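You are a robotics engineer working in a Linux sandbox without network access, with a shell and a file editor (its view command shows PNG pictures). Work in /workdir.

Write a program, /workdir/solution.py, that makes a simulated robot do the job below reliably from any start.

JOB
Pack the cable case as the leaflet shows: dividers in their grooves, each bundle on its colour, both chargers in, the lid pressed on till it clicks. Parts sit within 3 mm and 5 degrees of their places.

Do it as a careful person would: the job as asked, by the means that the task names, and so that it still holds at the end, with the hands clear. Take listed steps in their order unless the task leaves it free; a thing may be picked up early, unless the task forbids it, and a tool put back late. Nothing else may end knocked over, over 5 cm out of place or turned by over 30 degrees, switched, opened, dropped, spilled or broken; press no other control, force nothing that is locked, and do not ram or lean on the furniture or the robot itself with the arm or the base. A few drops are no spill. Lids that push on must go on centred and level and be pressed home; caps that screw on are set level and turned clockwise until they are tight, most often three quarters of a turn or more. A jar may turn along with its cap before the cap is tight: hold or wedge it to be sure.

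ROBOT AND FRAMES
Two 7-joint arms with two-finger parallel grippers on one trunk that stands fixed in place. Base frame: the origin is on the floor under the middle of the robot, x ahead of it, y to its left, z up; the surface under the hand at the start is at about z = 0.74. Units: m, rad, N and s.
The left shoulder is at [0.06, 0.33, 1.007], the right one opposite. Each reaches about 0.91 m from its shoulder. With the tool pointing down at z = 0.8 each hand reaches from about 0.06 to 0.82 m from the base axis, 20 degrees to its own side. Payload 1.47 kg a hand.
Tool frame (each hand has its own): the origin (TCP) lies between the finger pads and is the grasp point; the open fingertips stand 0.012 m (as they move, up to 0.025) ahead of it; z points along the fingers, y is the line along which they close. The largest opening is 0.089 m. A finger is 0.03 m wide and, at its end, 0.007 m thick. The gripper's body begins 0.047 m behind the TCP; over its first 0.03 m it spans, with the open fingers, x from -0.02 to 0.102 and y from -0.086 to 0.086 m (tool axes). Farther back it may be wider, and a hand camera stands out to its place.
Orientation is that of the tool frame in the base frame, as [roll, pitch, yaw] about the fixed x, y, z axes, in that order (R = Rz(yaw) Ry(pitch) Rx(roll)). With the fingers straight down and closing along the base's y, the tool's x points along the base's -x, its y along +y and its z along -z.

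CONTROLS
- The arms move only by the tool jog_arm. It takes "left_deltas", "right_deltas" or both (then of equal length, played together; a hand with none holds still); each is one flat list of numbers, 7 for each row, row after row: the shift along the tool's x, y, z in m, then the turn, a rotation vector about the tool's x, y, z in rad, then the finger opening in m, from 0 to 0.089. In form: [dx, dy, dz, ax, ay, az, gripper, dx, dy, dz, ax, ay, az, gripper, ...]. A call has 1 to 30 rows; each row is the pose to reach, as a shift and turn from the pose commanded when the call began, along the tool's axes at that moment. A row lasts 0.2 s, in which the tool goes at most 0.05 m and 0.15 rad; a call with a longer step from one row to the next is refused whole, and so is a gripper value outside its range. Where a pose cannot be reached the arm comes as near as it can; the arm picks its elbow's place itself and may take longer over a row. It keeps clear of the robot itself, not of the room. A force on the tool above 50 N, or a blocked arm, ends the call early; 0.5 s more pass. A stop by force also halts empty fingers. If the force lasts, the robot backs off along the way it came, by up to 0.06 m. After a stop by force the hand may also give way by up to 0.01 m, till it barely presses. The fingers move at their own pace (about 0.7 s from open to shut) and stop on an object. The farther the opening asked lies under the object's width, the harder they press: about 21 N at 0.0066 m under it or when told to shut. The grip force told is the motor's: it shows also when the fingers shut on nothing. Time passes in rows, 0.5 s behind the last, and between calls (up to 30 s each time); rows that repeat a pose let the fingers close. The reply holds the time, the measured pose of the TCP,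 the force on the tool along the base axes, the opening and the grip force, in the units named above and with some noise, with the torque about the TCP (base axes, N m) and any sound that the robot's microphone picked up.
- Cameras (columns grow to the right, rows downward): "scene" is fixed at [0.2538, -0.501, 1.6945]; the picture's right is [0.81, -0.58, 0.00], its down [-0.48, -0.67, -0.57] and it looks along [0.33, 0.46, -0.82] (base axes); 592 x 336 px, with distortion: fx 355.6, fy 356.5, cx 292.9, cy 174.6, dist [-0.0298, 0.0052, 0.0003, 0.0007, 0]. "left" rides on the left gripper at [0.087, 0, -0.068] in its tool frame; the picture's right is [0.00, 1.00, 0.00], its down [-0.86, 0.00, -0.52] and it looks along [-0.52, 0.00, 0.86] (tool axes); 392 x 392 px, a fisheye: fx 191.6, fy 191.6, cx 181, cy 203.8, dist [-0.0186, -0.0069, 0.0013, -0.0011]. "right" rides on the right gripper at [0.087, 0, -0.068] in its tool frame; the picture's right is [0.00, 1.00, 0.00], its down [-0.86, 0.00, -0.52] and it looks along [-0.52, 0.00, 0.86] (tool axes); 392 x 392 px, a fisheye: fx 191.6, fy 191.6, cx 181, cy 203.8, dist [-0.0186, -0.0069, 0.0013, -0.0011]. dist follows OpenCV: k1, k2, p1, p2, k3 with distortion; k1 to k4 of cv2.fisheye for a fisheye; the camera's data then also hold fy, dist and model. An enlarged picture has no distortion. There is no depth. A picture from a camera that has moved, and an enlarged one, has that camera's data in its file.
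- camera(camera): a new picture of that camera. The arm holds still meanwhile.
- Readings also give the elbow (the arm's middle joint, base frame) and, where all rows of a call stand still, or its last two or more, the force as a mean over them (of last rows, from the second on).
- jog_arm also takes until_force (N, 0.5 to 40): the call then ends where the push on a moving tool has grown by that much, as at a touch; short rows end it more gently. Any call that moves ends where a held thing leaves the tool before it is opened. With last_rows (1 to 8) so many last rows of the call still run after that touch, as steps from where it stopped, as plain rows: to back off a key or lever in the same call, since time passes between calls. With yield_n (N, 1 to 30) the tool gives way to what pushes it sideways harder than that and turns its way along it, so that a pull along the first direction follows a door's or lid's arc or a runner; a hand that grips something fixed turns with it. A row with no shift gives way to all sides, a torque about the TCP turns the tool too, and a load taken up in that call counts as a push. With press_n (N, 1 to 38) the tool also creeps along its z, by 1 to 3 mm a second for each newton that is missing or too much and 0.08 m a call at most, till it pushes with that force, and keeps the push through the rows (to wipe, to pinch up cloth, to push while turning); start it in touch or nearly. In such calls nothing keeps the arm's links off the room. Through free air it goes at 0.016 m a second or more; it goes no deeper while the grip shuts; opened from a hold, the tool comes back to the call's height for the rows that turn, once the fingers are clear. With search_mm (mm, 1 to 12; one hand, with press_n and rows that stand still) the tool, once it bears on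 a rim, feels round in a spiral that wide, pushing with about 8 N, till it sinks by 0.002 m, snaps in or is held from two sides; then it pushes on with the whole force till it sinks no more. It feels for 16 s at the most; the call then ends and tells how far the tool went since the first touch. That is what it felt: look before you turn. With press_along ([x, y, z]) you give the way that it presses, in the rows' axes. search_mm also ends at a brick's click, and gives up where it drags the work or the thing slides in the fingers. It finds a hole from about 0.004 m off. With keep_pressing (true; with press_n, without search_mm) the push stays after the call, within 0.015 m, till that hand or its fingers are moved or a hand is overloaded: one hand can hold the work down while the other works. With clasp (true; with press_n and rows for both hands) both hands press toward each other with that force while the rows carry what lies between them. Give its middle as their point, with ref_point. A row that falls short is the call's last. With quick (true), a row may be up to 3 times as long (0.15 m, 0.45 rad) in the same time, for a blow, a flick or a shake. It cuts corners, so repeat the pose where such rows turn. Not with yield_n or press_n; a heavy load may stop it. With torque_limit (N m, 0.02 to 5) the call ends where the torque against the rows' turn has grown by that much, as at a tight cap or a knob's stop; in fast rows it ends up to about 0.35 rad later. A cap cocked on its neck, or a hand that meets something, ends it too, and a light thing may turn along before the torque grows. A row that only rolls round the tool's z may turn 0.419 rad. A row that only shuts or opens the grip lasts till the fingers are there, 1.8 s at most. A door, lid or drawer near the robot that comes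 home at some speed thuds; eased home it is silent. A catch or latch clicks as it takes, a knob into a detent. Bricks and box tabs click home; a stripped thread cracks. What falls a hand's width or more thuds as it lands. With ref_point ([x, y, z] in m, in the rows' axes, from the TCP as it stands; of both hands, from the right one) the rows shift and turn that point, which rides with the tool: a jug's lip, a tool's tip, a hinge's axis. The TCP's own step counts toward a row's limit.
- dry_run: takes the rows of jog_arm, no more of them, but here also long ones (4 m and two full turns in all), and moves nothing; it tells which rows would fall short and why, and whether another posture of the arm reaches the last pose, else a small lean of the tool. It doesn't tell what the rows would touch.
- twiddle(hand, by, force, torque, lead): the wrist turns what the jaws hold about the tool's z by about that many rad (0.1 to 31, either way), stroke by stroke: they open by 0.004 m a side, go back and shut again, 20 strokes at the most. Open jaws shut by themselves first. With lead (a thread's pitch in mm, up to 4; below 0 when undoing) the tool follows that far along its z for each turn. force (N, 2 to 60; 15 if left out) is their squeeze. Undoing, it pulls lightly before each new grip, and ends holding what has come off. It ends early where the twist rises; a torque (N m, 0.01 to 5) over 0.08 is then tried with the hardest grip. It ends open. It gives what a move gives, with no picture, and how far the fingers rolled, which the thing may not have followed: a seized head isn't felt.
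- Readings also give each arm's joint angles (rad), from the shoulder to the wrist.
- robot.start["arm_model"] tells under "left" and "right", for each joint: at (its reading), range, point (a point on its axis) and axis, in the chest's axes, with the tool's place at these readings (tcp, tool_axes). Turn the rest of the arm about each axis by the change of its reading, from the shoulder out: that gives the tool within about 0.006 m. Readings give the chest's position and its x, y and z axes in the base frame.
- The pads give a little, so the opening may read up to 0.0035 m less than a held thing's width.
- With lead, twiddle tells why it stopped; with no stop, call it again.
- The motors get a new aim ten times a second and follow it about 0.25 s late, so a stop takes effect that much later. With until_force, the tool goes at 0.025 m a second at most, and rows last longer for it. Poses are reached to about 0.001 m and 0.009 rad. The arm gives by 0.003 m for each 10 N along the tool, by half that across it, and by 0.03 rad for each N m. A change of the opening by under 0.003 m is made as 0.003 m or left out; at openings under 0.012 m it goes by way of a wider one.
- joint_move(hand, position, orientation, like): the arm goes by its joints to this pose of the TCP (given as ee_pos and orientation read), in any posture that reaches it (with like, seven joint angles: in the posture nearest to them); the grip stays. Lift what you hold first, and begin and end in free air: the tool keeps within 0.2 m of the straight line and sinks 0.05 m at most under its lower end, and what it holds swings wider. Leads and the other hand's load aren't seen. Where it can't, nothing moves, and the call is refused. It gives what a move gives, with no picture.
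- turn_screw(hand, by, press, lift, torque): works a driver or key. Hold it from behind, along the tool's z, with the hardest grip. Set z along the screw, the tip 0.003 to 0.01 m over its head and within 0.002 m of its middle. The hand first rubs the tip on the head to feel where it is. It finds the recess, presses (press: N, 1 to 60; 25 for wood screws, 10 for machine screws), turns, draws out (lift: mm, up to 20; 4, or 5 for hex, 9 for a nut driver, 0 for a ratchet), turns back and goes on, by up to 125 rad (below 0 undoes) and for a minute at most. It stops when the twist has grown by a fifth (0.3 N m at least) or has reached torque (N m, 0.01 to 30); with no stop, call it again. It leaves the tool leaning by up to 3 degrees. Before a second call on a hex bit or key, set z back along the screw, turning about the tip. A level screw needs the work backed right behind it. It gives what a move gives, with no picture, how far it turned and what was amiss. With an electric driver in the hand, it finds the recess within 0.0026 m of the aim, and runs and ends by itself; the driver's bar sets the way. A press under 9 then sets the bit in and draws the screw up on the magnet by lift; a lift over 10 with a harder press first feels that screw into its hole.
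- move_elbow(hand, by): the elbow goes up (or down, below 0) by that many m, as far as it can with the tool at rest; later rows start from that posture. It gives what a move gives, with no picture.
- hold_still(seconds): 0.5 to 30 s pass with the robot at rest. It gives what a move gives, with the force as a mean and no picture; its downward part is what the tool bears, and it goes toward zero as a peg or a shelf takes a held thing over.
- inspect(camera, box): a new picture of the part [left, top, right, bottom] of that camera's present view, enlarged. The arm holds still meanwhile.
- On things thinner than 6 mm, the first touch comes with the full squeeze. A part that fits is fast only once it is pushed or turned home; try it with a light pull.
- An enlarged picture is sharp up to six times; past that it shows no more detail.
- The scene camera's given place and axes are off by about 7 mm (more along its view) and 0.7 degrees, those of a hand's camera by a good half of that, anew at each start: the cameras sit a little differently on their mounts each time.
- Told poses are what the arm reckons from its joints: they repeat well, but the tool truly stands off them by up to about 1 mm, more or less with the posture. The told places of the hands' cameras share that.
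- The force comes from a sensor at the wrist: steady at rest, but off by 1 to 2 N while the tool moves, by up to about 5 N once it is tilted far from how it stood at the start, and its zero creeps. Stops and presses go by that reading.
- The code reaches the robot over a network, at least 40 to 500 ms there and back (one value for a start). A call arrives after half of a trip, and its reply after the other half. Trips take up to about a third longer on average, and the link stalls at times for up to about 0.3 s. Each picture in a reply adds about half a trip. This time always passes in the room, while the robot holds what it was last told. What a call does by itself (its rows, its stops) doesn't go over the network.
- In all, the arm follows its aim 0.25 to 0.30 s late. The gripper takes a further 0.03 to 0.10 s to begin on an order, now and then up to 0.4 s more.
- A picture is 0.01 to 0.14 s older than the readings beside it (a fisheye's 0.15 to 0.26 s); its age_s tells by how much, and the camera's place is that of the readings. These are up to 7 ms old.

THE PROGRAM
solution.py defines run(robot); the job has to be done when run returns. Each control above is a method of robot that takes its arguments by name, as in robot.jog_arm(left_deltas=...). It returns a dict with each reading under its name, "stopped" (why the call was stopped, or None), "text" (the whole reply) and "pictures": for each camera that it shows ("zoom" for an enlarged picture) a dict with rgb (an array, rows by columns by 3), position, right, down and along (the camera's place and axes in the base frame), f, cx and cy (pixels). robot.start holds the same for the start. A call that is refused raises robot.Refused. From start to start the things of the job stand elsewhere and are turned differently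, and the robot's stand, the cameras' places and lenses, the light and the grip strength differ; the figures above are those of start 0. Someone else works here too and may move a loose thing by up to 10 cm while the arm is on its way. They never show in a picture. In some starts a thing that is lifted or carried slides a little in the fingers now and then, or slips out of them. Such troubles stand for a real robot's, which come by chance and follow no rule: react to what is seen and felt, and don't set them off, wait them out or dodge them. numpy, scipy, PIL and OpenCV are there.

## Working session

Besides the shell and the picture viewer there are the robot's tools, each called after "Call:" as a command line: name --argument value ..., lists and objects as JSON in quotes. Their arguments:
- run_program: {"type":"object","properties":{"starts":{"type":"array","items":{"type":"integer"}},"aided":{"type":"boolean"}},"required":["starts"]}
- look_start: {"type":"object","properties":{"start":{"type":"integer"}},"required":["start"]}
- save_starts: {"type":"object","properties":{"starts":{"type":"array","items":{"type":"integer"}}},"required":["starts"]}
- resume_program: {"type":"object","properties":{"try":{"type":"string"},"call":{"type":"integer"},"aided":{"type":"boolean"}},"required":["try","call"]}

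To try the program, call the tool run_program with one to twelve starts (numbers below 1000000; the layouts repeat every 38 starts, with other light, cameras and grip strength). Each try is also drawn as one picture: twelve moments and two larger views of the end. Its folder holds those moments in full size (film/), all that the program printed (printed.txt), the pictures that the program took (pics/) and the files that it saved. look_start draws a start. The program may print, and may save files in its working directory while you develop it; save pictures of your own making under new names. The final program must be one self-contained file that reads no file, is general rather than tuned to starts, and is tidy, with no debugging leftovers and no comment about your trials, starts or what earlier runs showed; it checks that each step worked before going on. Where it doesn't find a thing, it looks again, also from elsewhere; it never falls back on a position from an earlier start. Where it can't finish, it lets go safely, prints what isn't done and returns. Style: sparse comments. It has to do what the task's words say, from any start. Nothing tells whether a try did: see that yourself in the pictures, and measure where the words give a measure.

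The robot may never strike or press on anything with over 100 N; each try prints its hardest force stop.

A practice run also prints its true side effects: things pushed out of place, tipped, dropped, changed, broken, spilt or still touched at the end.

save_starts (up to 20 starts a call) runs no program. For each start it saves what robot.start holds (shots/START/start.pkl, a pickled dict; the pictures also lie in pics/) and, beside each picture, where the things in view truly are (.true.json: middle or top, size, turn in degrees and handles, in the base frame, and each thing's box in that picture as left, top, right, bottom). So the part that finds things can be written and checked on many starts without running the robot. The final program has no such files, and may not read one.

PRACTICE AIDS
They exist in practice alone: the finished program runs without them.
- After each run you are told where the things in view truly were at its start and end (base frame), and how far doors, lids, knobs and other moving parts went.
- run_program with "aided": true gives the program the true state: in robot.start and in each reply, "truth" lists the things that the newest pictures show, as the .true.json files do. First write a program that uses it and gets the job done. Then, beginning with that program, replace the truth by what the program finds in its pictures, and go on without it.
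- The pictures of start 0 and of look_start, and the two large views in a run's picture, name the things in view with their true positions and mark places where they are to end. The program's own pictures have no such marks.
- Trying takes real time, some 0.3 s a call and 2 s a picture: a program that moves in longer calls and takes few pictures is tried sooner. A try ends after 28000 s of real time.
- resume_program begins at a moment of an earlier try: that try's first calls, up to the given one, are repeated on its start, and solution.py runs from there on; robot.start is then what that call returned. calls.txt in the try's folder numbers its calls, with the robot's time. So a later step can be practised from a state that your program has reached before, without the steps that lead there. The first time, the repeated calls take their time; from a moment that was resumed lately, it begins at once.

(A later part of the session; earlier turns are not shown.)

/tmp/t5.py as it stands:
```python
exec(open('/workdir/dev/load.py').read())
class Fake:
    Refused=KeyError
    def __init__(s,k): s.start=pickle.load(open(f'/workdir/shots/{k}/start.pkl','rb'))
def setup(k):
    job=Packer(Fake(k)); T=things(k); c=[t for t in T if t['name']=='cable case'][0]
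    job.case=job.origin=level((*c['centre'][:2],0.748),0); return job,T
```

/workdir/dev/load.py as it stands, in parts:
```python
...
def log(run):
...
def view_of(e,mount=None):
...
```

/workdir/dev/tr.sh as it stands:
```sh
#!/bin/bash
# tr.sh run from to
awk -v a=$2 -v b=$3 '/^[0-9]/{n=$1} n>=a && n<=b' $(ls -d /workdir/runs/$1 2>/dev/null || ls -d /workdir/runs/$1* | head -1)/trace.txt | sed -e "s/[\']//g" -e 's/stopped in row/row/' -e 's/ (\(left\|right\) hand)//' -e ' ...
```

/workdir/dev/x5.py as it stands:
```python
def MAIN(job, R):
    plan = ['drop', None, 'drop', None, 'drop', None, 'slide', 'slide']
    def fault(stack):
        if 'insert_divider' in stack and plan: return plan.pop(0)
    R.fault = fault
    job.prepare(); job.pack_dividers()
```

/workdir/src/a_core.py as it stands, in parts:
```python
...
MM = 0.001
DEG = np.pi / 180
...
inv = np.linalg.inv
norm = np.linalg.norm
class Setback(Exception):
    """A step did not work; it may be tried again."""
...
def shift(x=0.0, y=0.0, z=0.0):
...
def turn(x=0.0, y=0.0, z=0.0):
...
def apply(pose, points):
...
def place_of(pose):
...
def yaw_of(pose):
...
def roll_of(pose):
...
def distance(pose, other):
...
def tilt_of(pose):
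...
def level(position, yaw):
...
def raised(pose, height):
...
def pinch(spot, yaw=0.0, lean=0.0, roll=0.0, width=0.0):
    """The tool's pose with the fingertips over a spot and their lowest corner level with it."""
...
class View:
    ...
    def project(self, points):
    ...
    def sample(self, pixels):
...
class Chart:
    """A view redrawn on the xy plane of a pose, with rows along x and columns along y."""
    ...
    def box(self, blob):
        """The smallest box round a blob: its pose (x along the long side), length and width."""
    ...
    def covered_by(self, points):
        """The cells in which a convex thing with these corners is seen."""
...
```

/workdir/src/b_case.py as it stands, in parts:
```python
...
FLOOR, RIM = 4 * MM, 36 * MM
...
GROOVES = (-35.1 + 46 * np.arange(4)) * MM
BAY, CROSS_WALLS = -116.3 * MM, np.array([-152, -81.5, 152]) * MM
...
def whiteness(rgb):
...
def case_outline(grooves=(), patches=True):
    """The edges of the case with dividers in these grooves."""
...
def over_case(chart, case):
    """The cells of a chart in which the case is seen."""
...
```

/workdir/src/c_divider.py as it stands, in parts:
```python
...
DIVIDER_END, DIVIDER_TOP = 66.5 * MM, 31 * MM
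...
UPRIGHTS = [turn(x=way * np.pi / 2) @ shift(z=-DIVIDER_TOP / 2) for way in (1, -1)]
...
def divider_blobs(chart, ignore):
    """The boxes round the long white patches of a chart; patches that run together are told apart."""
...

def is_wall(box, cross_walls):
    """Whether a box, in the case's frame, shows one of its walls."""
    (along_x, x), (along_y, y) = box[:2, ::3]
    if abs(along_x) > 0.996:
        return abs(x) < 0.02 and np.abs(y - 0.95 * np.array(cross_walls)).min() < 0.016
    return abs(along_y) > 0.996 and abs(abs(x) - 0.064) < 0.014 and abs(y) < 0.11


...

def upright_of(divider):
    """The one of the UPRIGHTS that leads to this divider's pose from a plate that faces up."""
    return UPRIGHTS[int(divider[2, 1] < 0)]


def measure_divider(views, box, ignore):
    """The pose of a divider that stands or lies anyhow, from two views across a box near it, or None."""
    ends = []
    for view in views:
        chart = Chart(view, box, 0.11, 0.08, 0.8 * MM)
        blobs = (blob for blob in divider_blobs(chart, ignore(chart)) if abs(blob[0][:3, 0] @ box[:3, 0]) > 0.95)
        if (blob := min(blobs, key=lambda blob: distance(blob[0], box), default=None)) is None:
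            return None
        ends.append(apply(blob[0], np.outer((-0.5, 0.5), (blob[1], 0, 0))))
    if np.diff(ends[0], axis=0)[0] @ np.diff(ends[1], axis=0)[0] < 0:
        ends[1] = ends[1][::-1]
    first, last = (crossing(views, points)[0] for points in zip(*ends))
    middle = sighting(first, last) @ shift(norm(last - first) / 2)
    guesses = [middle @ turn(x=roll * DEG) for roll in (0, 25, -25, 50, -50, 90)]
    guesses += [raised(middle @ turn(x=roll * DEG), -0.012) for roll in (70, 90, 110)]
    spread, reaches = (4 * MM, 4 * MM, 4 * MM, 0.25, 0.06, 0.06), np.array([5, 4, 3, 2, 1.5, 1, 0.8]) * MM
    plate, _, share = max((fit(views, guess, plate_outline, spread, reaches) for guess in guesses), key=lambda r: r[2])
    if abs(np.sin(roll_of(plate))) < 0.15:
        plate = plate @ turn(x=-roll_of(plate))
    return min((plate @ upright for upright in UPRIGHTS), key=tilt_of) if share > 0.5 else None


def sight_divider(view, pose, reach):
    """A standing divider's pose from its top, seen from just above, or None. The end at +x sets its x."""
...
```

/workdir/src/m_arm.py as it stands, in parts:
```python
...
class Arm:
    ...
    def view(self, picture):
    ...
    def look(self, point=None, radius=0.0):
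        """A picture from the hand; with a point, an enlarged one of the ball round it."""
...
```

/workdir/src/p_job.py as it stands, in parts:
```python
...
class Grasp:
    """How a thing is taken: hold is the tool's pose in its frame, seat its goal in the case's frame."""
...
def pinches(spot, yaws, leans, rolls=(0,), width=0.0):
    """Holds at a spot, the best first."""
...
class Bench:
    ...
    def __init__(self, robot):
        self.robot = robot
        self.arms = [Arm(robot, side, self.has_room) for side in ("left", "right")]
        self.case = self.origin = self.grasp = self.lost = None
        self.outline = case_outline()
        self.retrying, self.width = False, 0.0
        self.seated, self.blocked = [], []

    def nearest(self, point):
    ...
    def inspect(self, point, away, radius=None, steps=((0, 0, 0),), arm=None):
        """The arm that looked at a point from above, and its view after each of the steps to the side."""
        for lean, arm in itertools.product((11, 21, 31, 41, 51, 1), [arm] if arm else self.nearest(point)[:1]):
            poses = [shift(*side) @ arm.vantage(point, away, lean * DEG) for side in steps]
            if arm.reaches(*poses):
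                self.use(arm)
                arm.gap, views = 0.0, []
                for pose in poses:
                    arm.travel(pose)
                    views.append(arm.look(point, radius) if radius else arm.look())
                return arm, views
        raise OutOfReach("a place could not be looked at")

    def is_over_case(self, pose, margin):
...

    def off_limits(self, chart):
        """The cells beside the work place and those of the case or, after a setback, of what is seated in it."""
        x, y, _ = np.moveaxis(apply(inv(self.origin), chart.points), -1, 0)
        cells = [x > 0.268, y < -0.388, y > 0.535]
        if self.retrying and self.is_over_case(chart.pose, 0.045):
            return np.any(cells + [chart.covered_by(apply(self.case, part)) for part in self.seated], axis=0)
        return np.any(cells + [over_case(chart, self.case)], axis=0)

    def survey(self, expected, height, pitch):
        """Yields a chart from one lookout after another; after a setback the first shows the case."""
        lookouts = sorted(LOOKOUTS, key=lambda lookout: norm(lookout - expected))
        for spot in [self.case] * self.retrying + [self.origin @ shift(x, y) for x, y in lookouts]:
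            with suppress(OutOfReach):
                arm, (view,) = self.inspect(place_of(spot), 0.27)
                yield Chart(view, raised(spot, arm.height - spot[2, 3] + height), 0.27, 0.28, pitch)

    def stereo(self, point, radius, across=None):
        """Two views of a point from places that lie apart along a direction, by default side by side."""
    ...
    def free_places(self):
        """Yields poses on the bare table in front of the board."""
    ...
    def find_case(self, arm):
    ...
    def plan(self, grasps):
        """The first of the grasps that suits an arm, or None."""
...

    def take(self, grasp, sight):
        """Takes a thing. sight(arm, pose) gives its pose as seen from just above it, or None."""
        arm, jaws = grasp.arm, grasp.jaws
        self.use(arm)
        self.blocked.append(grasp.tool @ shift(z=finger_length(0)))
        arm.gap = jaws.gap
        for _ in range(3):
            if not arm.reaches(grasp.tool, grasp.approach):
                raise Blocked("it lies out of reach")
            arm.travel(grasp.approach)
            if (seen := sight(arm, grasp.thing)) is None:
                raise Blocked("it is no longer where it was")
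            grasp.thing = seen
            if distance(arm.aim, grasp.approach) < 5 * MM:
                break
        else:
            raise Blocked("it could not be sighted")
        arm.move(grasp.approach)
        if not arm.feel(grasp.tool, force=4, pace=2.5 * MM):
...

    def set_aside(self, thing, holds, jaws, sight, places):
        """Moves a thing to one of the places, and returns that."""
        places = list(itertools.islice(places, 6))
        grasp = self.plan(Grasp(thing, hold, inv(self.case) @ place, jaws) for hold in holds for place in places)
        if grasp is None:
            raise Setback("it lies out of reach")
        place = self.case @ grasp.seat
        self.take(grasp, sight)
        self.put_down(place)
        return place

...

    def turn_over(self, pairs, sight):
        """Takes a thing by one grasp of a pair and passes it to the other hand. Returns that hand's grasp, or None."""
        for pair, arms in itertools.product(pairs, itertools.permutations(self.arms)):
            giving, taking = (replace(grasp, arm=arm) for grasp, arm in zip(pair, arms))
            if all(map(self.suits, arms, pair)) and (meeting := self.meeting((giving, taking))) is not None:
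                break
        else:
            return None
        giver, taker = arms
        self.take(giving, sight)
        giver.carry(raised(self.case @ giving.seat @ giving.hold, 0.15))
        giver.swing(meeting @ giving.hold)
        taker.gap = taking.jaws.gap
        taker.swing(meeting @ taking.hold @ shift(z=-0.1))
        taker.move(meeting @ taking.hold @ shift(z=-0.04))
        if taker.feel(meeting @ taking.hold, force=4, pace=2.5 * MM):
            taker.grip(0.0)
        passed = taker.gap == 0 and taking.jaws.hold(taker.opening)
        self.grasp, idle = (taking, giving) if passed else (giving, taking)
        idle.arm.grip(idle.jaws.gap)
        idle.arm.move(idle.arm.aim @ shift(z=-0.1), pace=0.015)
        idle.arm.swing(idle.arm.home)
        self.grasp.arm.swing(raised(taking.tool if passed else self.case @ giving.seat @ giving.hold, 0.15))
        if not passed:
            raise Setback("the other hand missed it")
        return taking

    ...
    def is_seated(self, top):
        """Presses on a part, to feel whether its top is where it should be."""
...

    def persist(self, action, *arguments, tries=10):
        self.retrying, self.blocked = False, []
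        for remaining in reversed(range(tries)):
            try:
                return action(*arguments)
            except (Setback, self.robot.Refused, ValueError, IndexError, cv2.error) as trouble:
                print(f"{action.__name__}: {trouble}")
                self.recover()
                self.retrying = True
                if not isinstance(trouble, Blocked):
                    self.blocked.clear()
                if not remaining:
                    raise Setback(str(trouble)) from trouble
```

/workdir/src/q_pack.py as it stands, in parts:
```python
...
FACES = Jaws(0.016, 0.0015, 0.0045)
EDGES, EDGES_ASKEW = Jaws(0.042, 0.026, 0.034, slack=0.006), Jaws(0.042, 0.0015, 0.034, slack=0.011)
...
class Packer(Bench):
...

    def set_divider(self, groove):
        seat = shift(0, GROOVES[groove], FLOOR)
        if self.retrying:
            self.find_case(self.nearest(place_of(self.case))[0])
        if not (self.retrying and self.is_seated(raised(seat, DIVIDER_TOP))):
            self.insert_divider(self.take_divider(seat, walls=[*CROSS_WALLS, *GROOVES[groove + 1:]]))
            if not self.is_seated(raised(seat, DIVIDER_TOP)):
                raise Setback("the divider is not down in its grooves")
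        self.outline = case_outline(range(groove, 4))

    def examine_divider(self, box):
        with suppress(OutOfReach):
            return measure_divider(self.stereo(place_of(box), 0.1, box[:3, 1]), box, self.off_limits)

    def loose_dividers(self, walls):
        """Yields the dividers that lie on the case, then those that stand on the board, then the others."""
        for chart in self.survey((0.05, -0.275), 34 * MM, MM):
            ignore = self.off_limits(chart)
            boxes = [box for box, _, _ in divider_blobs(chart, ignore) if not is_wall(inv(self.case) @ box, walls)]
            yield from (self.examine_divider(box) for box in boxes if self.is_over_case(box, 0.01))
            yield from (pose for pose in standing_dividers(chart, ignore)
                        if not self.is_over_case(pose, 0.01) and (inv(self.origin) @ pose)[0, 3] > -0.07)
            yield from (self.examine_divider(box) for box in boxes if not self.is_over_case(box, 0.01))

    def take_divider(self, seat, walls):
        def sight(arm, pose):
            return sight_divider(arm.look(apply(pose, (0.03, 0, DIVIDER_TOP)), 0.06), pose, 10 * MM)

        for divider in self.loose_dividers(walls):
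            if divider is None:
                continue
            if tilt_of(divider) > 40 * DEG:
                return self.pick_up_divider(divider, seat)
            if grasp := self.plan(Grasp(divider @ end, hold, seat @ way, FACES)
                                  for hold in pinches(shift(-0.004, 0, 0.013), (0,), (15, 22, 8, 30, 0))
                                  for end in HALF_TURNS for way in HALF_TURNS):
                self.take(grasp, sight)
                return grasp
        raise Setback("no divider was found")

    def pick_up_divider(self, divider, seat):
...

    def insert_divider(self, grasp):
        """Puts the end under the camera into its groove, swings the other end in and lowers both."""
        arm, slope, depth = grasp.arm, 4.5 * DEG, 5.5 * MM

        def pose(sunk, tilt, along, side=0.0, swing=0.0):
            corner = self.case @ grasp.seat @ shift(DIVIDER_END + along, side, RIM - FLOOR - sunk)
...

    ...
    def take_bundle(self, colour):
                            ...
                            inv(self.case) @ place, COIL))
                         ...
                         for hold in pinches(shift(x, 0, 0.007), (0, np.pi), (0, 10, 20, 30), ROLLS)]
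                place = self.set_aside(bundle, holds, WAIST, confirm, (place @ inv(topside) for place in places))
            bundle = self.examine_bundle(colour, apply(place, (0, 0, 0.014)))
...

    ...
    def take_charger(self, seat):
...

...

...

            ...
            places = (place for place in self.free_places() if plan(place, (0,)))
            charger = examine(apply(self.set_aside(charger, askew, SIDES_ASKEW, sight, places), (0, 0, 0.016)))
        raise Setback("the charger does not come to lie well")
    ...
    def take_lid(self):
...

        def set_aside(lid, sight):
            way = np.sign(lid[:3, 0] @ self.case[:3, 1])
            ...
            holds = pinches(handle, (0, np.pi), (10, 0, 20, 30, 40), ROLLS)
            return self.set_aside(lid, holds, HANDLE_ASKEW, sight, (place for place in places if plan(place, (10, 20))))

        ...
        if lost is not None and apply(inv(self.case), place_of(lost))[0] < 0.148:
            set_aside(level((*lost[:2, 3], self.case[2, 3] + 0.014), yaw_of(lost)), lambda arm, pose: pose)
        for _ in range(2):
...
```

```bash
cd /workdir; cat > /tmp/ed.py <<'EOF'
def sub(path, old, new):
    path='/workdir/src/'+path; s=open(path).read(); assert s.count(old)==1,(path,old,s.count(old)); open(path,'w').write(s.replace(old,new))
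def between(path, start, end, new):
    path='/workdir/src/'+path; s=open(path).read(); a=s.index(start); b=s.index(end,a); open(path,'w').write(s[:a]+new+s[b:])
EOF
python3 - <<'EOF'
exec(open('/tmp/ed.py').read())
sub('p_job.py','''        for lean, arm in itertools.product((11, 21, 31, 41, 51, 1), [arm] if arm else self.nearest(point)[:1]):''',
'''        for arm, lean in itertools.product([arm] if arm else self.nearest(point), (11, 21, 31, 41, 51, 1, -9)):''')
between('p_job.py','    def off_limits','    def survey','''    def meets_case(self, tool, gap):
        """Whether open fingers would stand in one of the case's walls."""
        finger = np.mgrid[-15:16:5, 0:14:6.5, -14:23:12].reshape(3, -1).T * MM + (0, gap / 2, 0)
        x, y, z = apply(inv(self.case) @ tool, np.vstack([finger, finger * (1, -1, 1)])).T
        in_wall = (np.abs(x) > 0.063) | (np.abs(y[:, None] - self.cross_walls).min(1) < 4 * MM)
        return (in_wall & (np.abs(x) < 0.072) & (np.abs(y) < 0.157) & (z < RIM)).any()

    def beside(self, chart):
        """The cells that lie beside the work place."""
        x, y, _ = np.moveaxis(apply(inv(self.origin), chart.points), -1, 0)
        return (x > 0.268) | (y < -0.388) | (y > 0.535)

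    def off_limits(self, chart):
        """The cells beside the work place and those of the case or, after a setback, of a charger seated in it."""
        if self.retrying and self.is_over_case(chart.pose, 0.045):
            return np.any([self.beside(chart), *(chart.covered_by(apply(self.case, part)) for part in self.seated)], 0)
        return self.beside(chart) | over_case(chart, self.case)

''')
sub('p_job.py','''        self.outline = case_outline()
''','''        self.outline, self.cross_walls = case_outline(), CROSS_WALLS
''')
sub('p_job.py','''        places = list(itertools.islice(places, 6))
        grasp''','''        places = list(itertools.islice(places, 6))
        holds = sorted(holds, key=lambda hold: self.meets_case(thing @ hold, jaws.gap))
        grasp''')
sub('p_job.py','tries=10','tries=15')
sub('p_job.py','''    def take(self, grasp, sight):
        """Takes a thing. sight(arm, pose) gives its pose as seen from just above it, or None."""''','''    def take(self, grasp, sight=None):
        """Takes a thing. sight(arm, pose) gives its pose as seen from just above it, or None."""''')
sub('p_job.py','''            if (seen := sight(arm, grasp.thing)) is None:''','''            if (seen := sight(arm, grasp.thing) if sight else grasp.thing) is None:''')
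sub('p_job.py','def set_aside(self, thing, holds, jaws, sight, places):','def set_aside(self, thing, holds, jaws, places, sight=None):')
sub('p_job.py','def turn_over(self, pairs, sight):','def turn_over(self, pairs, sight=None):')
sub('c_divider.py','0.95 * np.array(cross_walls)','0.95 * cross_walls')
sub('c_divider.py','def measure_divider(views, box, ignore):','def measure_divider(views, box, ignore):')
between('q_pack.py','    def set_divider','    def insert_divider','''    def set_divider(self, groove):
        seat = shift(0, GROOVES[groove], FLOOR)
        if self.retrying:
            self.find_case(self.nearest(place_of(self.case))[0])
        if not (self.retrying and self.is_seated(raised(seat, DIVIDER_TOP))):
            self.insert_divider(self.take_divider(seat))
            if not self.is_seated(raised(seat, DIVIDER_TOP)):
                raise Setback("the divider is not down in its grooves")
        self.outline, self.cross_walls = case_outline(range(groove, 4)), np.r_[CROSS_WALLS, GROOVES[groove:]]

    def examine_divider(self, box):
        with suppress(OutOfReach):
            divider = measure_divider(self.stereo(place_of(box), 0.1, box[:3, 1]), box, self.beside)
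            if divider is not None and not is_wall(inv(self.case) @ divider, self.cross_walls, 6 * MM):
                return divider
        return None

    def loose_dividers(self):
        """Yields the dividers that lie on the case, then those that stand on the board, then the others."""
        for chart in self.survey((0.05, -0.275), 34 * MM, MM):
            blobs = list(divider_blobs(chart, self.beside(chart)))
            if self.is_over_case(chart.pose, 0):
                yield from (self.examine_divider(box) for box, _, _ in blobs if self.is_over_case(box, 0.01)
                            and not is_wall(inv(self.case) @ box, 0.95 * self.cross_walls, 16 * MM))
            else:
                blobs = [blob for blob in blobs if not self.is_over_case(blob[0], 0)]
                yield from (pose for pose in standing_dividers(chart, blobs) if (inv(self.origin) @ pose)[0, 3] > -0.07)
                yield from (self.examine_divider(box) for box, _, _ in blobs)

    def take_divider(self, seat):
        def sight(arm, pose):
            return sight_divider(arm.look(apply(pose, (0.03, 0, DIVIDER_TOP)), 0.06), pose, 10 * MM)

        for divider in self.loose_dividers():
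            if divider is None:
                continue
            if tilt_of(divider) > 40 * DEG:
                return self.pick_up_divider(divider, seat)
            if grasp := self.plan(Grasp(divider @ end, hold, seat @ way, FACES)
                                  for hold in pinches(shift(-0.004, 0, 0.013), (0,), (15, 22, 8, 30, 0))
                                  for end in HALF_TURNS for way in HALF_TURNS):
                self.take(grasp, sight)
                return grasp
        raise Setback("no divider was found")

    def pick_up_divider(self, divider, seat):
        """One hand takes a fallen divider by its edges, and the other takes it from there by its faces."""
        def pairs(plate):
            by_edges = pinch(shift(-0.05, 0, -3 * MM), np.pi, width=DIVIDER_TOP)
            by_faces = pinch(shift(0.004, 0, 0.013), 0, 15 * DEG)
            for place, end, upright, way in itertools.product(places[:4], HALF_TURNS, UPRIGHTS, HALF_TURNS):
                lying = inv(self.case) @ place @ upright
                yield (Grasp(plate @ end @ upright, inv(upright) @ by_edges, lying, EDGES),
                       Grasp(place, by_faces, seat @ way, FACES))

        places = list(self.free_places())
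        for _ in range(3):
            plate = divider @ inv(upright_of(divider))
            is_free = tilt_of(plate) < 5 * DEG and plate[2, 3] < self.case[2, 3] + 5 * MM
            if is_free and not self.is_over_case(plate, 0.05) and (grasp := self.turn_over(pairs(plate))):
                return grasp
            flatter = turn(x=np.clip(roll_of(plate), -20 * DEG, 20 * DEG) - roll_of(plate))
            holds = [flatter @ pinch(shift(x * MM, 0, -0.01), yaw, lean * DEG, roll * DEG, DIVIDER_TOP)
                     for lean, roll in itertools.product((0, 10), (0, 5, -5))
                     for x in (0, 40, -40, 20, -20, 60, -60) for yaw in (0, np.pi)]
            place = self.set_aside(plate, holds, EDGES_ASKEW, (raised(place, 0.01) for place in places))
            if (divider := self.examine_divider(place)) is None or tilt_of(divider) < 40 * DEG:
                break
        raise Setback("the fallen divider could not be stood up")

''')
between('c_divider.py','def is_wall','def upright_of','''def is_wall(pose, cross_walls, leeway):
    """Whether a long thing at a pose in the case's frame is one of its walls."""
    (along_x, x), (along_y, y) = pose[:2, ::3]
    if abs(along_x) > 0.996:
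        return abs(x) < 0.02 and np.abs(y - cross_walls).min() < leeway
    return abs(along_y) > 0.996 and abs(abs(x) - 0.065) < leeway and abs(y) < 0.11


def standing_dividers(chart, blobs):
    """The poses of the standing dividers among the blobs of a chart drawn at the height of their tops."""
    for pose, length, width in blobs:
        if 122 * MM < length < 150 * MM and width < 22 * MM:
            away = -np.sign(apply(inv(pose), chart.view.eye)[1])
            yield pose @ shift(0, away * max(width / 2 - 2.5 * MM, 0), -DIVIDER_TOP)


''')
sub('q_pack.py','WAIST, confirm, (place @ inv(topside) for place in places))','WAIST, (place @ inv(topside) for place in places), confirm)')
sub('q_pack.py','SIDES_ASKEW, sight, places)','SIDES_ASKEW, places, sight)')
sub('q_pack.py','''        def set_aside(lid, sight):''','''        def set_aside(lid, sight=None):''')
sub('q_pack.py','HANDLE_ASKEW, sight, (place for place in places if plan(place, (10, 20))))','HANDLE_ASKEW, (place for place in places if plan(place, (10, 20))), sight)')
sub('q_pack.py',''', yaw_of(lost)), lambda arm, pose: pose)''',''', yaw_of(lost)))''')
EOF
cat > /tmp/t54.py <<'EOF'
# what loose_dividers would see in each recorded survey picture vs truth
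exec(open('/workdir/dev/load.py').read())
exec(open('/tmp/t5.py').read().split('\n',1)[1])
for run in sys.argv[1].split(','):
    L=log(run); k=int(run.split('start')[1]); job,_=setup(k%38); job.origin=[e for e in L if 'calibrate' not in e['stack']][0]['case']; seen=set()
    for e in L:
        if 'survey' in e['stack'] and 'loose_dividers' in e['stack']:
            v=view_of(e); job.case=e['case']
            c=v.eye+0.27*v.camera[:3,:3]@(0,-0.33,0.94)
            T=[t for t in e['truth'] if t['name']=='case divider']
            key=((c*50).round().tobytes(),str(sorted((np.round(np.array(t['centre'])*100).tolist()) for t in T)))
            if key in seen: continue
            seen.add(key)
            chart=Chart(v,level((*c[:2],job.case[2,3]+0.034),yaw_of(job.case)),0.27,0.28,MM)
            blobs=list(divider_blobs(chart,job.beside(chart)))
            if job.is_over_case(chart.pose,0): continue
            blobs=[b for b in blobs if not job.is_over_case(b[0],0)]
            out=[]
            for p,l,w in blobs:
                t=min(T,key=lambda t:norm((place_of(p)-t['centre'])[:2])) if T else None
                ok=t and norm((place_of(p)-t['centre'])[:2])<0.035
                st=len(list(standing_dividers(chart,[(p,l,w)])))
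                out.append((f"ok{t['tilt']}" if ok else f"FALSE{(apply(inv(job.case),place_of(p))*1000).round().astype(int)[:2]}")+'S'*st)
            n=sum(not job.is_over_case(shift(*t['centre']),0) for t in T)
            if len(out)!=n or any('F' in o for o in out): print(run[:3],k,e['n'],(apply(inv(job.case),c)*1000).round().astype(int)[:2],n,*out)
EOF
python3 /tmp/t54.py 039_start12,039_start7,039_start35,039_start30,038_start16,038_start1,037_start4,037_start3,037_start23 | tr -s ' '
```

```text
039 12 125 [ 49 -276] 3 ok80 ok0S
039 12 170 [ 49 -276] 3 ok64 ok90
039 12 361 [-132 -3] 1
039 12 364 [-215 165] 1
039 12 367 [-67 298] 1 FALSE[-55 521] FALSE[-240 518] FALSE[-145 521]
039 12 370 [ 73 310] 1 FALSE[ 44 524] FALSE[-134 521] FALSE[ 35 524]
039 12 373 [111 421] 1
039 12 583 [-135 -5] 1
039 7 51 [ 50 -274] 4 FALSE[ 6 -158] ok0S ok0S ok0S ok0S
039 7 84 [ 49 -276] 4 ok90 FALSE[ 5 -159] ok0S ok0S
039 7 113 [ 49 -276] 3 ok0 FALSE[ 7 -158] ok0S
039 7 322 [ 48 -279] 3 FALSE[ 5 -159] ok90
039 7 433 [ 148 -222] 3
039 7 436 [ -81 -242] 3 ok90 ok0S
039 30 51 [ 50 -275] 4 FALSE[ 6 -159] ok0S ok0S ok0S ok0S
039 30 205 [ 50 -275] 2 FALSE[ 7 -159] ok0S ok0S
039 30 262 [ 51 -275] 1 FALSE[ 8 -158] ok0S
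038 16 340 [ 53 -277] 3 ok90 ok3S
038 16 373 [ 51 -277] 2 ok90
038 16 657 [ 51 -277] 1
038 16 660 [ 150 -219] 1
038 16 716 [ 150 -219] 1
038 1 641 [ 45 -262] 1
038 1 644 [ 145 -207] 1 FALSE[-118 -12]
```

```bash
cd /workdir; python3 /tmp/t48.py 037; cat > /tmp/t55.py <<'EOF'
exec(open('/workdir/dev/load.py').read())
D=pickle.load(open('/tmp/divs.pkl','rb'))
none=lambda ch:np.zeros(ch.x.shape,bool)
A=[];B=[]
for i,d in enumerate(D):
    chart=Chart(d['V'][0],shift(*d['c']),0.11,0.11,1.1*MM)
    box=min((b for b,_,_ in divider_blobs(chart,none(chart))),key=lambda b:distance(b,chart.pose),default=None)
    p=None if box is None else measure_divider(d['V'],box,none)
    if p is None: continue
    m=apply(p,(0,0,DIVIDER_TOP/2)); t=min(d['all'],key=lambda t:norm(m-t['centre']))
    pts=apply(p,[(x,0,z) for x in np.linspace(-.055,.055,12) for z in (0.008,0.016,0.024)])
    r=max(np.median(whiteness(v.sample(v.project(pts)[None])[0]))/v.rgb.mean() for v in d['V'])
    (A if norm(m-t['centre'])<0.013 else B).append(round(float(r),2))
print(sorted(A)); print(sorted(B))
EOF
python3 /tmp/t55.py
```

```text
87
[1.16, 1.35, 1.5, 1.5, 1.52, 1.55, 1.56, 1.56, 1.58, 1.59, 1.61, 1.61, 1.63, 1.64, 1.65, 1.66, 1.68, 1.68, 1.71, 1.72, 1.72, 1.73, 1.76, 1.81, 1.84, 1.85, 1.85, 1.87, 1.88, 1.88, 1.89, 1.9, 1.93, 1.96, 1.97, 2.01, 2.01, 2.03, 2.03, 2.03, 2.03, 2.05, 2.05, 2.08, 2.1, 2.11, 2.13, 2.14, 2.14, 2.14, 2.15, 2.16, 2.16, 2.16, 2.24, 2.24, 2.29, 2.31, 2.37, 2.41, 2.53, 2.6, 2.61, 2.65, 2.79, 2.8, 2.8]
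[1.18]
```

```bash
cd /workdir; sed -i 's/blobs = \[blob for blob in blobs if not self.is_over_case(blob\[0\], 0)\]/blobs = [blob for blob in blobs if not self.is_over_case(blob[0], 0.008)]/; s/for box, _, _ in blobs if self.is_over_case(box, 0.01)$/for box, _, _ in blobs if self.is_over_case(box, 0.025)/' src/q_pack.py; grep -n "is_over_case" src/q_pack.py; ./build.sh dev/rec.py dev/run.py dev/x5.py
```

```text
37:            if self.is_over_case(chart.pose, 0):
38:                yield from (self.examine_divider(box) for box, _, _ in blobs if self.is_over_case(box, 0.025)
41:                blobs = [blob for blob in blobs if not self.is_over_case(blob[0], 0.008)]
75:            if is_free and not self.is_over_case(plate, 0.05) and (grasp := self.turn_over(pairs(plate))):
1952 solution.py
```

Call:
run_program --starts '[35,12,7,19]' --aided true

```text
start 35: the program ran to its end; ended at 674 s after 372 calls; force stops 0; side effects: none; picture: runs/040_start35/film.png
truly, at the start (base frame, m): case divider middle [0.51, -0.09, 0.766], turned -90.0 degrees; case divider middle [0.546, -0.09, 0.766], turned -90.0 degrees; case divider middle [0.582, -0.09, 0.766], turned -90.0 degrees; case divider middle [0.618, -0.09, 0.766], turned -90.0 degrees; cable bundle middle [0.716, 0.471, 0.761], turned 3.0 degrees; cable bundle middle [0.654, 0.564, 0.758], turned -38.0 degrees; cable bundle middle [0.519, 0.575, 0.757], turned -149.0 degrees; cable bundle middle [0.563, 0.389, 0.761], turned -6.0 degrees; cable bundle middle [0.716, 0.402, 0.761], turned 0.0 degrees; travel charger middle [0.758, -0.063, 0.759], turned 37.0 degrees; travel charger middle [0.684, -0.145, 0.759], turned 134.0 degrees; case lid middle [0.718, 0.19, 0.762],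 turned -90.0 degrees; cable case middle [0.545, 0.19, 0.766], turned -90.0 degrees; orange t-shirt middle [0.537, -0.335, 0.767], its own corners (two of the hem, then the upper outer ends) [[0.528, -0.374, 0.746], [0.546, -0.388, 0.745], [0.628, -0.342, 0.746], [0.458, -0.431, 0.745]], the middle of its top edge [0.489, -0.331, 0.745], 25% lying open; laundry basket middle [0.55, -0.342, 0.76], turned -90.0 degrees; green work board middle [0.628, 0.19, 0.75], turned -90.0 degrees
truly, at the end (base frame, m): case divider middle [0.553, 0.293, 0.767], turned 180.0 degrees; case divider middle [0.553, 0.247, 0.767], turned 0.0 degrees; case divider middle [0.553, 0.202, 0.767], turned 180.0 degrees; case divider middle [0.552, 0.156, 0.767], turned 0.0 degrees; cable bundle middle [0.716, 0.471, 0.761], turned 3.0 degrees; cable bundle middle [0.654, 0.564, 0.758], turned -38.0 degrees; cable bundle middle [0.519, 0.575, 0.757], turned -149.0 degrees; cable bundle middle [0.563, 0.389, 0.761], turned -6.0 degrees; cable bundle middle [0.716, 0.402, 0.761], turned 0.0 degrees; travel charger middle [0.758, -0.063, 0.759], turned 37.0 degrees; travel charger middle [0.684, -0.145, 0.759], turned 135.0 degrees; case lid middle [0.718, 0.19, 0.762], turned -90.0 degrees; cable case middle [0.552, 0.191, 0.766], turned -90.0 degrees; green work board middle [0.628, 0.19, 0.75], turned -90.0 degrees; orange t-shirt middle [0.537, -0.335, 0.767], its own corners (two of the hem, then the upper outer ends) [[0.528, -0.374, 0.746], [0.546, -0.388, 0.745], [0.628, -0.342, 0.746], [0.458, -0.431, 0.745]], the middle of its top edge [0.489, -0.331, 0.745], 25% lying open; laundry basket middle [0.55, -0.342, 0.76], turned -90.0 degrees
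  ## drop 64 at [ -34. -280.   55.]
set_divider: the left arm the held thing left the tool
  # at 65
  ## drop 167 at [  -3. -280.   55.]
set_divider: the left arm the held thing left the tool
  # at 168
  ## drop 271 at [  70. -282.   54.]
set_divider: the right arm the held thing left the tool
  # at 272
  ## slide 352 [ 1.2  -3.53  1.52]
probes 1111
4: div(1,-1,0,0,t180)!! div(0,0,0,0,t180)!!

start 12: the program ran to its end; ended at 2168 s after 1395 calls; force stops 0; side effects: none; picture: runs/040_start12/film.png
truly, at the start (base frame, m): case divider middle [0.51, -0.19, 0.766], turned -90.0 degrees; case divider middle [0.546, -0.19, 0.766], turned -90.0 degrees; case divider middle [0.582, -0.19, 0.766], turned -90.0 degrees; case divider middle [0.618, -0.19, 0.766], turned -90.0 degrees; cable bundle middle [0.716, 0.371, 0.761], turned 3.0 degrees; cable bundle middle [0.729, 0.454, 0.761], turned -8.0 degrees; cable bundle middle [0.537, 0.463, 0.757], turned -109.0 degrees; cable bundle middle [0.585, 0.337, 0.761], turned -4.0 degrees; cable bundle middle [0.716, 0.302, 0.761], turned 0.0 degrees; travel charger middle [0.744, -0.169, 0.759], turned -132.0 degrees; travel charger middle [0.715, -0.235, 0.759], turned -85.0 degrees; case lid middle [0.718, 0.09, 0.762], turned -90.0 degrees; cable case middle [0.545, 0.09, 0.766], turned -90.0 degrees; orange t-shirt middle [0.537, -0.435, 0.767], its own corners (two of the hem, then the upper outer ends) [[0.528, -0.474, 0.746], [0.546, -0.488, 0.745], [0.628, -0.442, 0.746], [0.458, -0.531, 0.745]], the middle of its top edge [0.488, -0.431, 0.745], 25% lying open; laundry basket middle [0.55, -0.442, 0.76], turned -90.0 degrees; green work board middle [0.628, 0.09, 0.75], turned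 -90.0 degrees
truly, at the end (base frame, m): case divider middle [0.551, 0.058, 0.767], turned 178.0 degrees; case divider middle [0.555, 0.196, 0.767], turned 178.0 degrees; case divider middle [0.554, 0.15, 0.767], turned 178.0 degrees; case divider middle [0.552, 0.104, 0.767], turned -2.0 degrees; cable bundle middle [0.716, 0.371, 0.761], turned 3.0 degrees; cable bundle middle [0.729, 0.454, 0.761], turned -8.0 degrees; cable bundle middle [0.537, 0.463, 0.757], turned -109.0 degrees; cable bundle middle [0.585, 0.337, 0.761], turned -4.0 degrees; cable bundle middle [0.716, 0.302, 0.761], turned 0.0 degrees; travel charger middle [0.744, -0.169, 0.759], turned -132.0 degrees; travel charger middle [0.716, -0.235, 0.759], turned -85.0 degrees; case lid middle [0.718, 0.09, 0.762], turned -90.0 degrees; cable case middle [0.552, 0.093, 0.766], turned -92.0 degrees; green work board middle [0.628, 0.09, 0.75], turned -90.0 degrees; amenity leaflet middle [0.914, -0.105, 0.873], turned -90.0 degrees
opped in row 21 (left hand): the held thing left the tool; the commanded pose is now the measured one
  # at 430
  # 496 stopped in row 1 (left hand): the held thing left the tool; the commanded pose is now the 
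  ## drop 504 at [-151. -122.  142.]
set_divider: the right arm the held thing left the tool
  # at 505
  # 564 stopped (left hand): the held thing left the tool; the commanded pose is now the measured 
  # 564 ['heard: thud']
set_divider: the left arm stopped (left hand): the held thing left the tool; the commanded pose is now the measured one
  # at 565
  ## slide 682 [ 0.48 -2.9  -7.88]
set_divider: the right arm fell short
  # at 699
  # 754 stopped in row 7 (left hand): the held thing left the tool; the commanded pose is now the 
set_divider: the left arm stopped in row 7 (left hand): the held thing left the tool; the commanded pose is now the measured one
  # at 755
set_divider: the fallen divider could not be stood up
  # at 868
  # 932 stopped in row 5 (right hand): the held thing left the tool; the commanded pose is now the
set_divider: the right arm stopped in row 5 (right hand): the held thing left the tool; the commanded pose is now the measured one
  # at 933
  ## slide 1012 [ 2.02 -1.26 -7.84]
  # 1013 stopped in row 19 (left hand): the held thing left the tool; the commanded pose is now the
set_divider: the left arm stopped in row 19 (left hand): the held thing left the tool; the commanded pose is now the measured one
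  # at 1014
  # 1071 stopped in row 16 (left hand): the held thing left the tool; the commanded pose is now the
  # 1071 ['heard: thud']
set_divider: the left arm stopped in row 16 (left hand): the held thing left the tool; the commanded pose is now the measured one
  # at 1072
  # 1142 stopped in row 8 (left hand): the held thing left the tool; the commanded pose is now the 
set_divider: the left arm stopped in row 8 (left hand): the held thing left the tool; the commanded pose is now the measured one
  # at 1143
  # 1253 stopped in row 5 (left hand): the held thing left the tool; the commanded pose is now the 
set_divider: the left arm stopped in row 5 (left hand): the held thing left the tool; the commanded pose is now the measured one
  # at 1254
  # 1321 stopped (left hand): the held thing left the tool; the commanded pose is now the measured 
  # 1321 ['heard: thud']
set_divider: the left arm stopped (left hand): the held thing left the tool; the commanded pose is now the measured one
  # at 1322
probes 11111
4:

start 7: the program ran to its end; ended at 1066 s after 714 calls; force stops 0; side effects: none; picture: runs/040_start7/film.png
truly, at the start (base frame, m): case divider middle [0.51, -0.24, 0.766], turned -90.0 degrees; case divider middle [0.546, -0.24, 0.766], turned -90.0 degrees; case divider middle [0.582, -0.24, 0.766], turned -90.0 degrees; case divider middle [0.618, -0.24, 0.766], turned -90.0 degrees; cable bundle middle [0.716, 0.321, 0.761], turned 3.0 degrees; cable bundle middle [0.533, 0.373, 0.761], turned -19.0 degrees; cable bundle middle [0.569, 0.233, 0.761], turned 9.0 degrees; cable bundle middle [0.574, 0.306, 0.761], turned 178.0 degrees; cable bundle middle [0.716, 0.252, 0.761], turned 0.0 degrees; travel charger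 middle [0.681, -0.194, 0.759], turned -49.0 degrees; travel charger middle [0.724, -0.269, 0.759], turned -75.0 degrees; case lid middle [0.708, 0.02, 0.762], turned 92.0 degrees; cable case middle [0.545, 0.04, 0.766], turned -90.0 degrees; orange t-shirt middle [0.537, -0.485, 0.767], its own corners (two of the hem, then the upper outer ends) [[0.528, -0.524, 0.746], [0.546, -0.538, 0.745], [0.628, -0.492, 0.746], [0.458, -0.581, 0.745]], the middle of its top edge [0.488, -0.481, 0.745], 25% lying open; green work board middle [0.628, 0.04, 0.75], turned -90.0 degrees; laundry basket middle [0.55, -0.492, 0.76], turned -90.0 degrees
truly, at the end (base frame, m): case divider middle [0.355, -0.083, 0.741], turned -169.0 degrees; case divider middle [0.546, 0.143, 0.767], turned 180.0 degrees; case divider middle [0.569, -0.24, 0.761], turned -90.0 degrees; case divider middle [0.415, 0.151, 0.741], turned 65.0 degrees; cable bundle middle [0.716, 0.321, 0.761], turned 3.0 degrees; cable bundle middle [0.533, 0.373, 0.761], turned -19.0 degrees; cable bundle middle [0.569, 0.233, 0.761], turned 9.0 degrees; cable bundle middle [0.574, 0.306, 0.761], turned 178.0 degrees; cable bundle middle [0.716, 0.252, 0.761], turned 0.0 degrees; travel charger middle [0.681, -0.194, 0.759], turned -49.0 degrees; travel charger middle [0.724, -0.269, 0.759], turned -75.0 degrees; case lid middle [0.708, 0.02, 0.762], turned 92.0 degrees; cable case middle [0.545, 0.04, 0.766], turned -90.0 degrees; orange t-shirt middle [0.537, -0.485, 0.767], its own corners (two of the hem, then the upper outer ends) [[0.528, -0.524, 0.746], [0.546, -0.538, 0.745], [0.628, -0.492, 0.746], [0.458, -0.581, 0.745]], the middle of its top edge [0.488, -0.481, 0.745], 25% lying open; green work board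 middle [0.628, 0.04, 0.75], turned -90.0 degrees; laundry basket middle [0.55, -0.492, 0.76], turned -90.0 degrees
  ## drop 62 at [ -35. -280.   55.]
set_divider: the right arm the held thing left the tool
  # at 63
  # 119 stopped (left hand): the held thing left the tool; the commanded pose is now the measured 
  # 119 ['heard: thud']
set_divider: the left arm stopped (left hand): the held thing left the tool; the commanded pose is now the measured one
  # at 120
  ## drop 179 at [  73. -281.   55.]
set_divider: the right arm the held thing left the tool
  # at 180
  # 242 stopped in row 4 (left hand): the held thing left the tool; the commanded pose is now the 
set_divider: the right arm stopped in row 4 (left hand): the held thing left the tool; the commanded pose is now the measured one
  # at 243
  # slid 244 case divider [ -91. -175.    2.] tilt 90 op 0.0
  # slid 245 case divider [-16.  23. -15.] tilt 90 op 0.0
  # slid 246 case divider [  6. -47. -49.] tilt 90 op 0.0
  # 279 stopped in row 2 (right hand): the held thing left the tool; the commanded pose is now the
set_divider: the right arm stopped in row 2 (right hand): the held thing left the tool; the commanded pose is now the measured one
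  # at 280
set_divider: the divider did not find its second groove
  # at 346
  ## drop 410 at [-151.  118.  142.]
set_divider: the left arm the held thing left the tool
  # at 411
set_divider: it lies out of reach
  # at 441
set_divider: it lies out of reach
  # at 471
set_divider: it lies out of reach
  # at 501
set_divider: it lies out of reach
  # at 531
set_divider: it lies out of reach
  # at 561
set_divider: it lies out of reach
  # at 591
set_divider: it lies out of reach
  # at 621
set_divider: it lies out of reach
  # at 651
set_divider: it lies out of reach
  # at 681
set_divider: it lies out of reach
  # at 711
GAVE UP it lies out of reach
probes 11
1:

start 19: the program ran to its end; ended at 679 s after 387 calls; force stops 0; side effects: none; picture: runs/040_start19/film.png
truly, at the start (base frame, m): case divider middle [0.51, -0.24, 0.766], turned -90.0 degrees; case divider middle [0.546, -0.24, 0.766], turned -90.0 degrees; case divider middle [0.582, -0.24, 0.766], turned -90.0 degrees; case divider middle [0.618, -0.24, 0.766], turned -90.0 degrees; cable bundle middle [0.716, 0.321, 0.761], turned 3.0 degrees; cable bundle middle [0.703, 0.426, 0.757], turned 156.0 degrees; cable bundle middle [0.53, 0.415, 0.758], turned -53.0 degrees; cable bundle middle [0.593, 0.275, 0.761], turned 72.0 degrees; cable bundle middle [0.716, 0.252, 0.761], turned 0.0 degrees; travel charger middle [0.675, -0.192, 0.759], turned -153.0 degrees; travel charger middle [0.754, -0.289, 0.759], turned -73.0 degrees; case lid middle [0.718, 0.04, 0.762], turned -90.0 degrees; cable case middle [0.545, 0.04, 0.766], turned -90.0 degrees; green work board middle [0.628, 0.04, 0.75], turned -90.0 degrees; orange t-shirt middle [0.537, -0.485, 0.767],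 its own corners (two of the hem, then the upper outer ends) [[0.528, -0.524, 0.746], [0.546, -0.538, 0.745], [0.628, -0.492, 0.746], [0.458, -0.581, 0.745]], the middle of its top edge [0.488, -0.481, 0.745], 25% lying open; laundry basket middle [0.55, -0.492, 0.76], turned -90.0 degrees
truly, at the end (base frame, m): case divider middle [0.55, 0.009, 0.767], turned -1.0 degrees; case divider middle [0.553, 0.147, 0.767], turned 179.0 degrees; case divider middle [0.551, 0.101, 0.767], turned -1.0 degrees; case divider middle [0.551, 0.055, 0.767], turned 179.0 degrees; cable bundle middle [0.716, 0.321, 0.761], turned 3.0 degrees; cable bundle middle [0.703, 0.427, 0.757], turned 156.0 degrees; cable bundle middle [0.53, 0.415, 0.758], turned -53.0 degrees; cable bundle middle [0.593, 0.275, 0.761], turned 72.0 degrees; cable bundle middle [0.716, 0.252, 0.761], turned 0.0 degrees; travel charger middle [0.675, -0.192, 0.759], turned -153.0 degrees; travel charger middle [0.754, -0.289, 0.759], turned -73.0 degrees; case lid middle [0.718, 0.04, 0.762], turned -90.0 degrees; cable case middle [0.55, 0.044, 0.766], turned -91.0 degrees; green work board middle [0.628, 0.04, 0.75], turned -90.0 degrees; orange t-shirt middle [0.537, -0.485, 0.767], its own corners (two of the hem, then the upper outer ends) [[0.528, -0.524, 0.746], [0.546, -0.538, 0.745], [0.628, -0.492, 0.746], [0.458, -0.581, 0.745]], the middle of its top edge [0.488, -0.481, 0.745], 25% lying open; laundry basket middle [0.55, -0.492, 0.76], turned -90.0 degrees
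  ## drop 62 at [ -34. -281.   56.]
set_divider: the right arm the held thing left the tool
  # at 63
  # 122 stopped (left hand): the held thing left the tool; the commanded pose is now the measured 
  # 122 ['heard: thud']
set_divider: the left arm stopped (left hand): the held thing left the tool; the commanded pose is now the measured one
  # at 123
  ## drop 182 at [  39. -281.   55.]
set_divider: the right arm the held thing left the tool
  # at 183
  ## drop 286 at [  75. -281.   55.]
set_divider: the right arm the held thing left the tool
  # at 287
  ## slide 370 [ 2.31 -3.59 -0.68]
probes 1111
4: div(0,0,0,0,t180)!!
```

```bash
cd /workdir; for a in "19 113 122" "7 110 119" "7 233 243" "12 557 564" "12 1064 1071" "12 1135 1142" "12 1246 1253"; do set -- $a; dev/tr.sh 040_start$1 $2 $3 | grep -v "^$" | grep -v "travel.swing" | tail -6 | sed -e 's/ t[0-9.]* / /; s/ el[^ ]*//' | cut -c1-160; echo; done
```

```text
117 move.play left [-148.9 -52.2 55.6] F[0.1, -0.3, 0.0] op0.0416 g0.1 
118 take.feel left [-148.5 -52.2 16. ] F[-0.1, 0.0, 0.5] op0.0416 g0.2 
119 take.grip left [-148.7 -52.5 17.1] F[0.6, -0.2, 2.7] op0.0308 g23.7 
120 move.play left [-148.8 -52.1 60.2] F[0.0, 0.0, -0.1] op0.0308 g24.0 | divider [-51. 0.1 23. ] yaw 91.0 tilt 90
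121 move.play left [-149.8 -50.1 163.8] F[0.0, -0.2, -0.3] op0.0308 g23.7 | divider [-51. 0.4 23.7] yaw 90.0 tilt 90
122 turn_over.swing left [-186.1 -39.3 168.7] F[0.1, -0.4, 0.4] op0.0 g19.5 stopped: the held thing left the tool [heard: thud] | divider [-71.7 38.9 206.4] yaw

114 take.feel left [-149.8 -51.4 16.2] F[-0.6, -0.3, 0.7] op0.0411 g0.3 row 17: TOUCH 
115 move.play left [-150. -51.4 17. ] F[-0.6, -0.1, -0.4] op0.0411 g0.0 
116 take.grip left [-150. -51.4 17. ] F[-0.5, 0.4, -0.1] op0.0309 g27.5 
117 move.play left [-150.1 -51. 62.5] F[-0.1, 0.1, -0.4] op0.0309 g27.9 | divider [-50.9 0.4 23.5] yaw -90.0 tilt 90
118 move.play left [-150.2 -51. 163.3] F[-0.6, 0.0, -0.6] op0.0309 g27.8 | divider [-50.8 0.1 23.3] yaw -90.0 tilt 90
119 turn_over.swing left [-190.7 -51.6 171. ] F[0.4, 0.6, -0.3] op0.0 g15.6 stopped: the held thing left the tool [heard: thud] | divider [-47.6 66.4 172.5] yaw

237 glide.play left [-151.7 -13.2 137.1] F[-0.4, 0.1, 0.2] op0.0309 g27.8 | divider [-49.9 -0.5 24. ] yaw -19.0 tilt 90
238 glide.play left [-150.9 -51.8 163.5] F[-0.1, 0.1, 0.5] op0.0309 g27.3 | divider [-49.8 -0.3 24.2] yaw -90.0 tilt 90
239 move.play left [-151. -51.7 163.5] F[-0.3, 0.0, 0.4] op0.0309 g28.0 | divider [-49.7 -0.5 24.2] yaw -90.0 tilt 90
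240 turn_over.swing left [-185.9 -37.1 168.6] F[0.4, -0.1, 0.1] op0.0309 g28.3 | divider [-50.4 -0.2 23.8] yaw 180.0 tilt 135
241 turn_over.swing right [-163.5 -138.5 239.8] F[-0.3, -0.2, 0.2] op0.0 g23.0 | divider [ -3.4 2.1 124.8] yaw 180.0 tilt 135
242 move.play right [-147.6 -97.2 197.9] F[-0.2, -0.2, 0.0] op0.0159 g0.1 row 4: the held thing left the tool | divider [-70.8 163.6 111.7] yaw -169.0 tilt 90

559 move.play left [-150.3 -171.3 55.2] F[-0.9, 0.3, 1.3] op0.0419 g0.0 
560 take.feel left [-150.3 -171. 15.6] F[-1.6, 0.9, 3.5] op0.0419 g0.1 
561 take.grip left [-149.9 -171.4 17. ] F[-1.3, 1.2, 5.9] op0.0314 g22.0 
562 move.play left [-150.1 -170.9 60.4] F[-0.4, 0.4, 0.6] op0.0314 g21.3 | divider [-50.6 0.8 23.4] yaw -89.0 tilt 90
563 move.play left [-150.3 -171.2 164.4] F[-0.6, 0.3, 1.1] op0.0314 g22.0 | divider [-51. 0.6 23.3] yaw -89.0 tilt 90
564 turn_over.swing left [-190.9 -120.6 174.4] F[-0.6, 1.7, 2.3] op0.0 g17.4 stopped: the held thing left the tool [heard: thud] | divider [-104. 16.3 209.6] ya

1066 move.play left [-151.7 45. 16.9] F[-1.7, 0.5, 1.4] op0.0416 g0.1 
1067 take.grip left [-151.7 44.9 17. ] F[-1.8, 0.5, 1.4] op0.0307 g21.7 
1068 move.play left [-152.1 45.6 62.2] F[-2.1, 0.3, 0.7] op0.0307 g21.8 | divider [-49.5 -0.2 23.3] yaw 90.0 tilt 90
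1069 move.play left [-151.7 45.1 96.5] F[-1.9, 0.6, 1.1] op0.0307 g22.2 | divider [-49. 0.3 23.6] yaw 90.0 tilt 90
1070 glide.play left [-152. -14.6 137.1] F[-2.0, 0.6, 0.8] op0.0307 g21.9 | divider [-49. -0.4 23.3] yaw -19.0 tilt 90
1071 glide.play left [-152.1 -53.4 163.6] F[-1.7, 0.5, 1.1] op0.0 g16.7 row 16: the held thing left the tool [heard: thud] | divider [-70.4 -19.3 170.6] yaw -59

1137 move.play left [-160.3 60. 56.4] F[-1.3, 0.3, 1.5] op0.0416 g0.1 
1138 take.feel left [-159.4 59.7 16.2] F[-2.0, 0.7, 1.6] op0.0416 g0.0 
1139 take.grip left [-159. 59.4 16.7] F[-2.3, 0.7, 4.3] op0.0307 g21.7 
1140 move.play left [-159.6 60. 61. ] F[-1.7, 0.5, 1.4] op0.0307 g21.9 | divider [-49.3 0.8 22.9] yaw -59.0 tilt 90
1141 move.play left [-159.7 59.4 96.1] F[-1.0, 0.8, 1.5] op0.0307 g22.0 | divider [-49.7 0.6 23. ] yaw -59.0 tilt 90
1142 glide.play left [-159.1 26. 105.5] F[-2.0, 0.4, 1.8] op0.0 g17.7 row 8: the held thing left the tool | divider [-50.4 9.4 111.4] yaw -69.0 tilt 91

1248 move.play left [-154.1 126.4 56.1] F[-1.2, 0.2, 1.5] op0.0422 g0.0 
1249 take.feel left [-153.7 126.3 16.2] F[-1.6, -0.1, 1.9] op0.0422 g0.1 
1250 take.grip left [-153.3 126.1 17.1] F[-0.7, -0.3, 3.9] op0.0307 g21.8 
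1251 move.play left [-154.1 126.2 61.5] F[-1.1, 0.0, 1.3] op0.0307 g21.8 | divider [-50.2 0.2 23.2] yaw -90.0 tilt 90
1252 move.play left [-153.8 126. 96.2] F[-1.4, -0.1, 1.4] op0.0307 g21.7 | divider [-50.4 0.5 22.9] yaw -90.0 tilt 90
1253 glide.play left [-153.6 52.2 123.5] F[-1.3, 0.5, 1.8] op0.0 g13.2 row 5: the held thing left the tool | divider [-103.5 9.1 130.2] yaw -71.0 tilt 90
```

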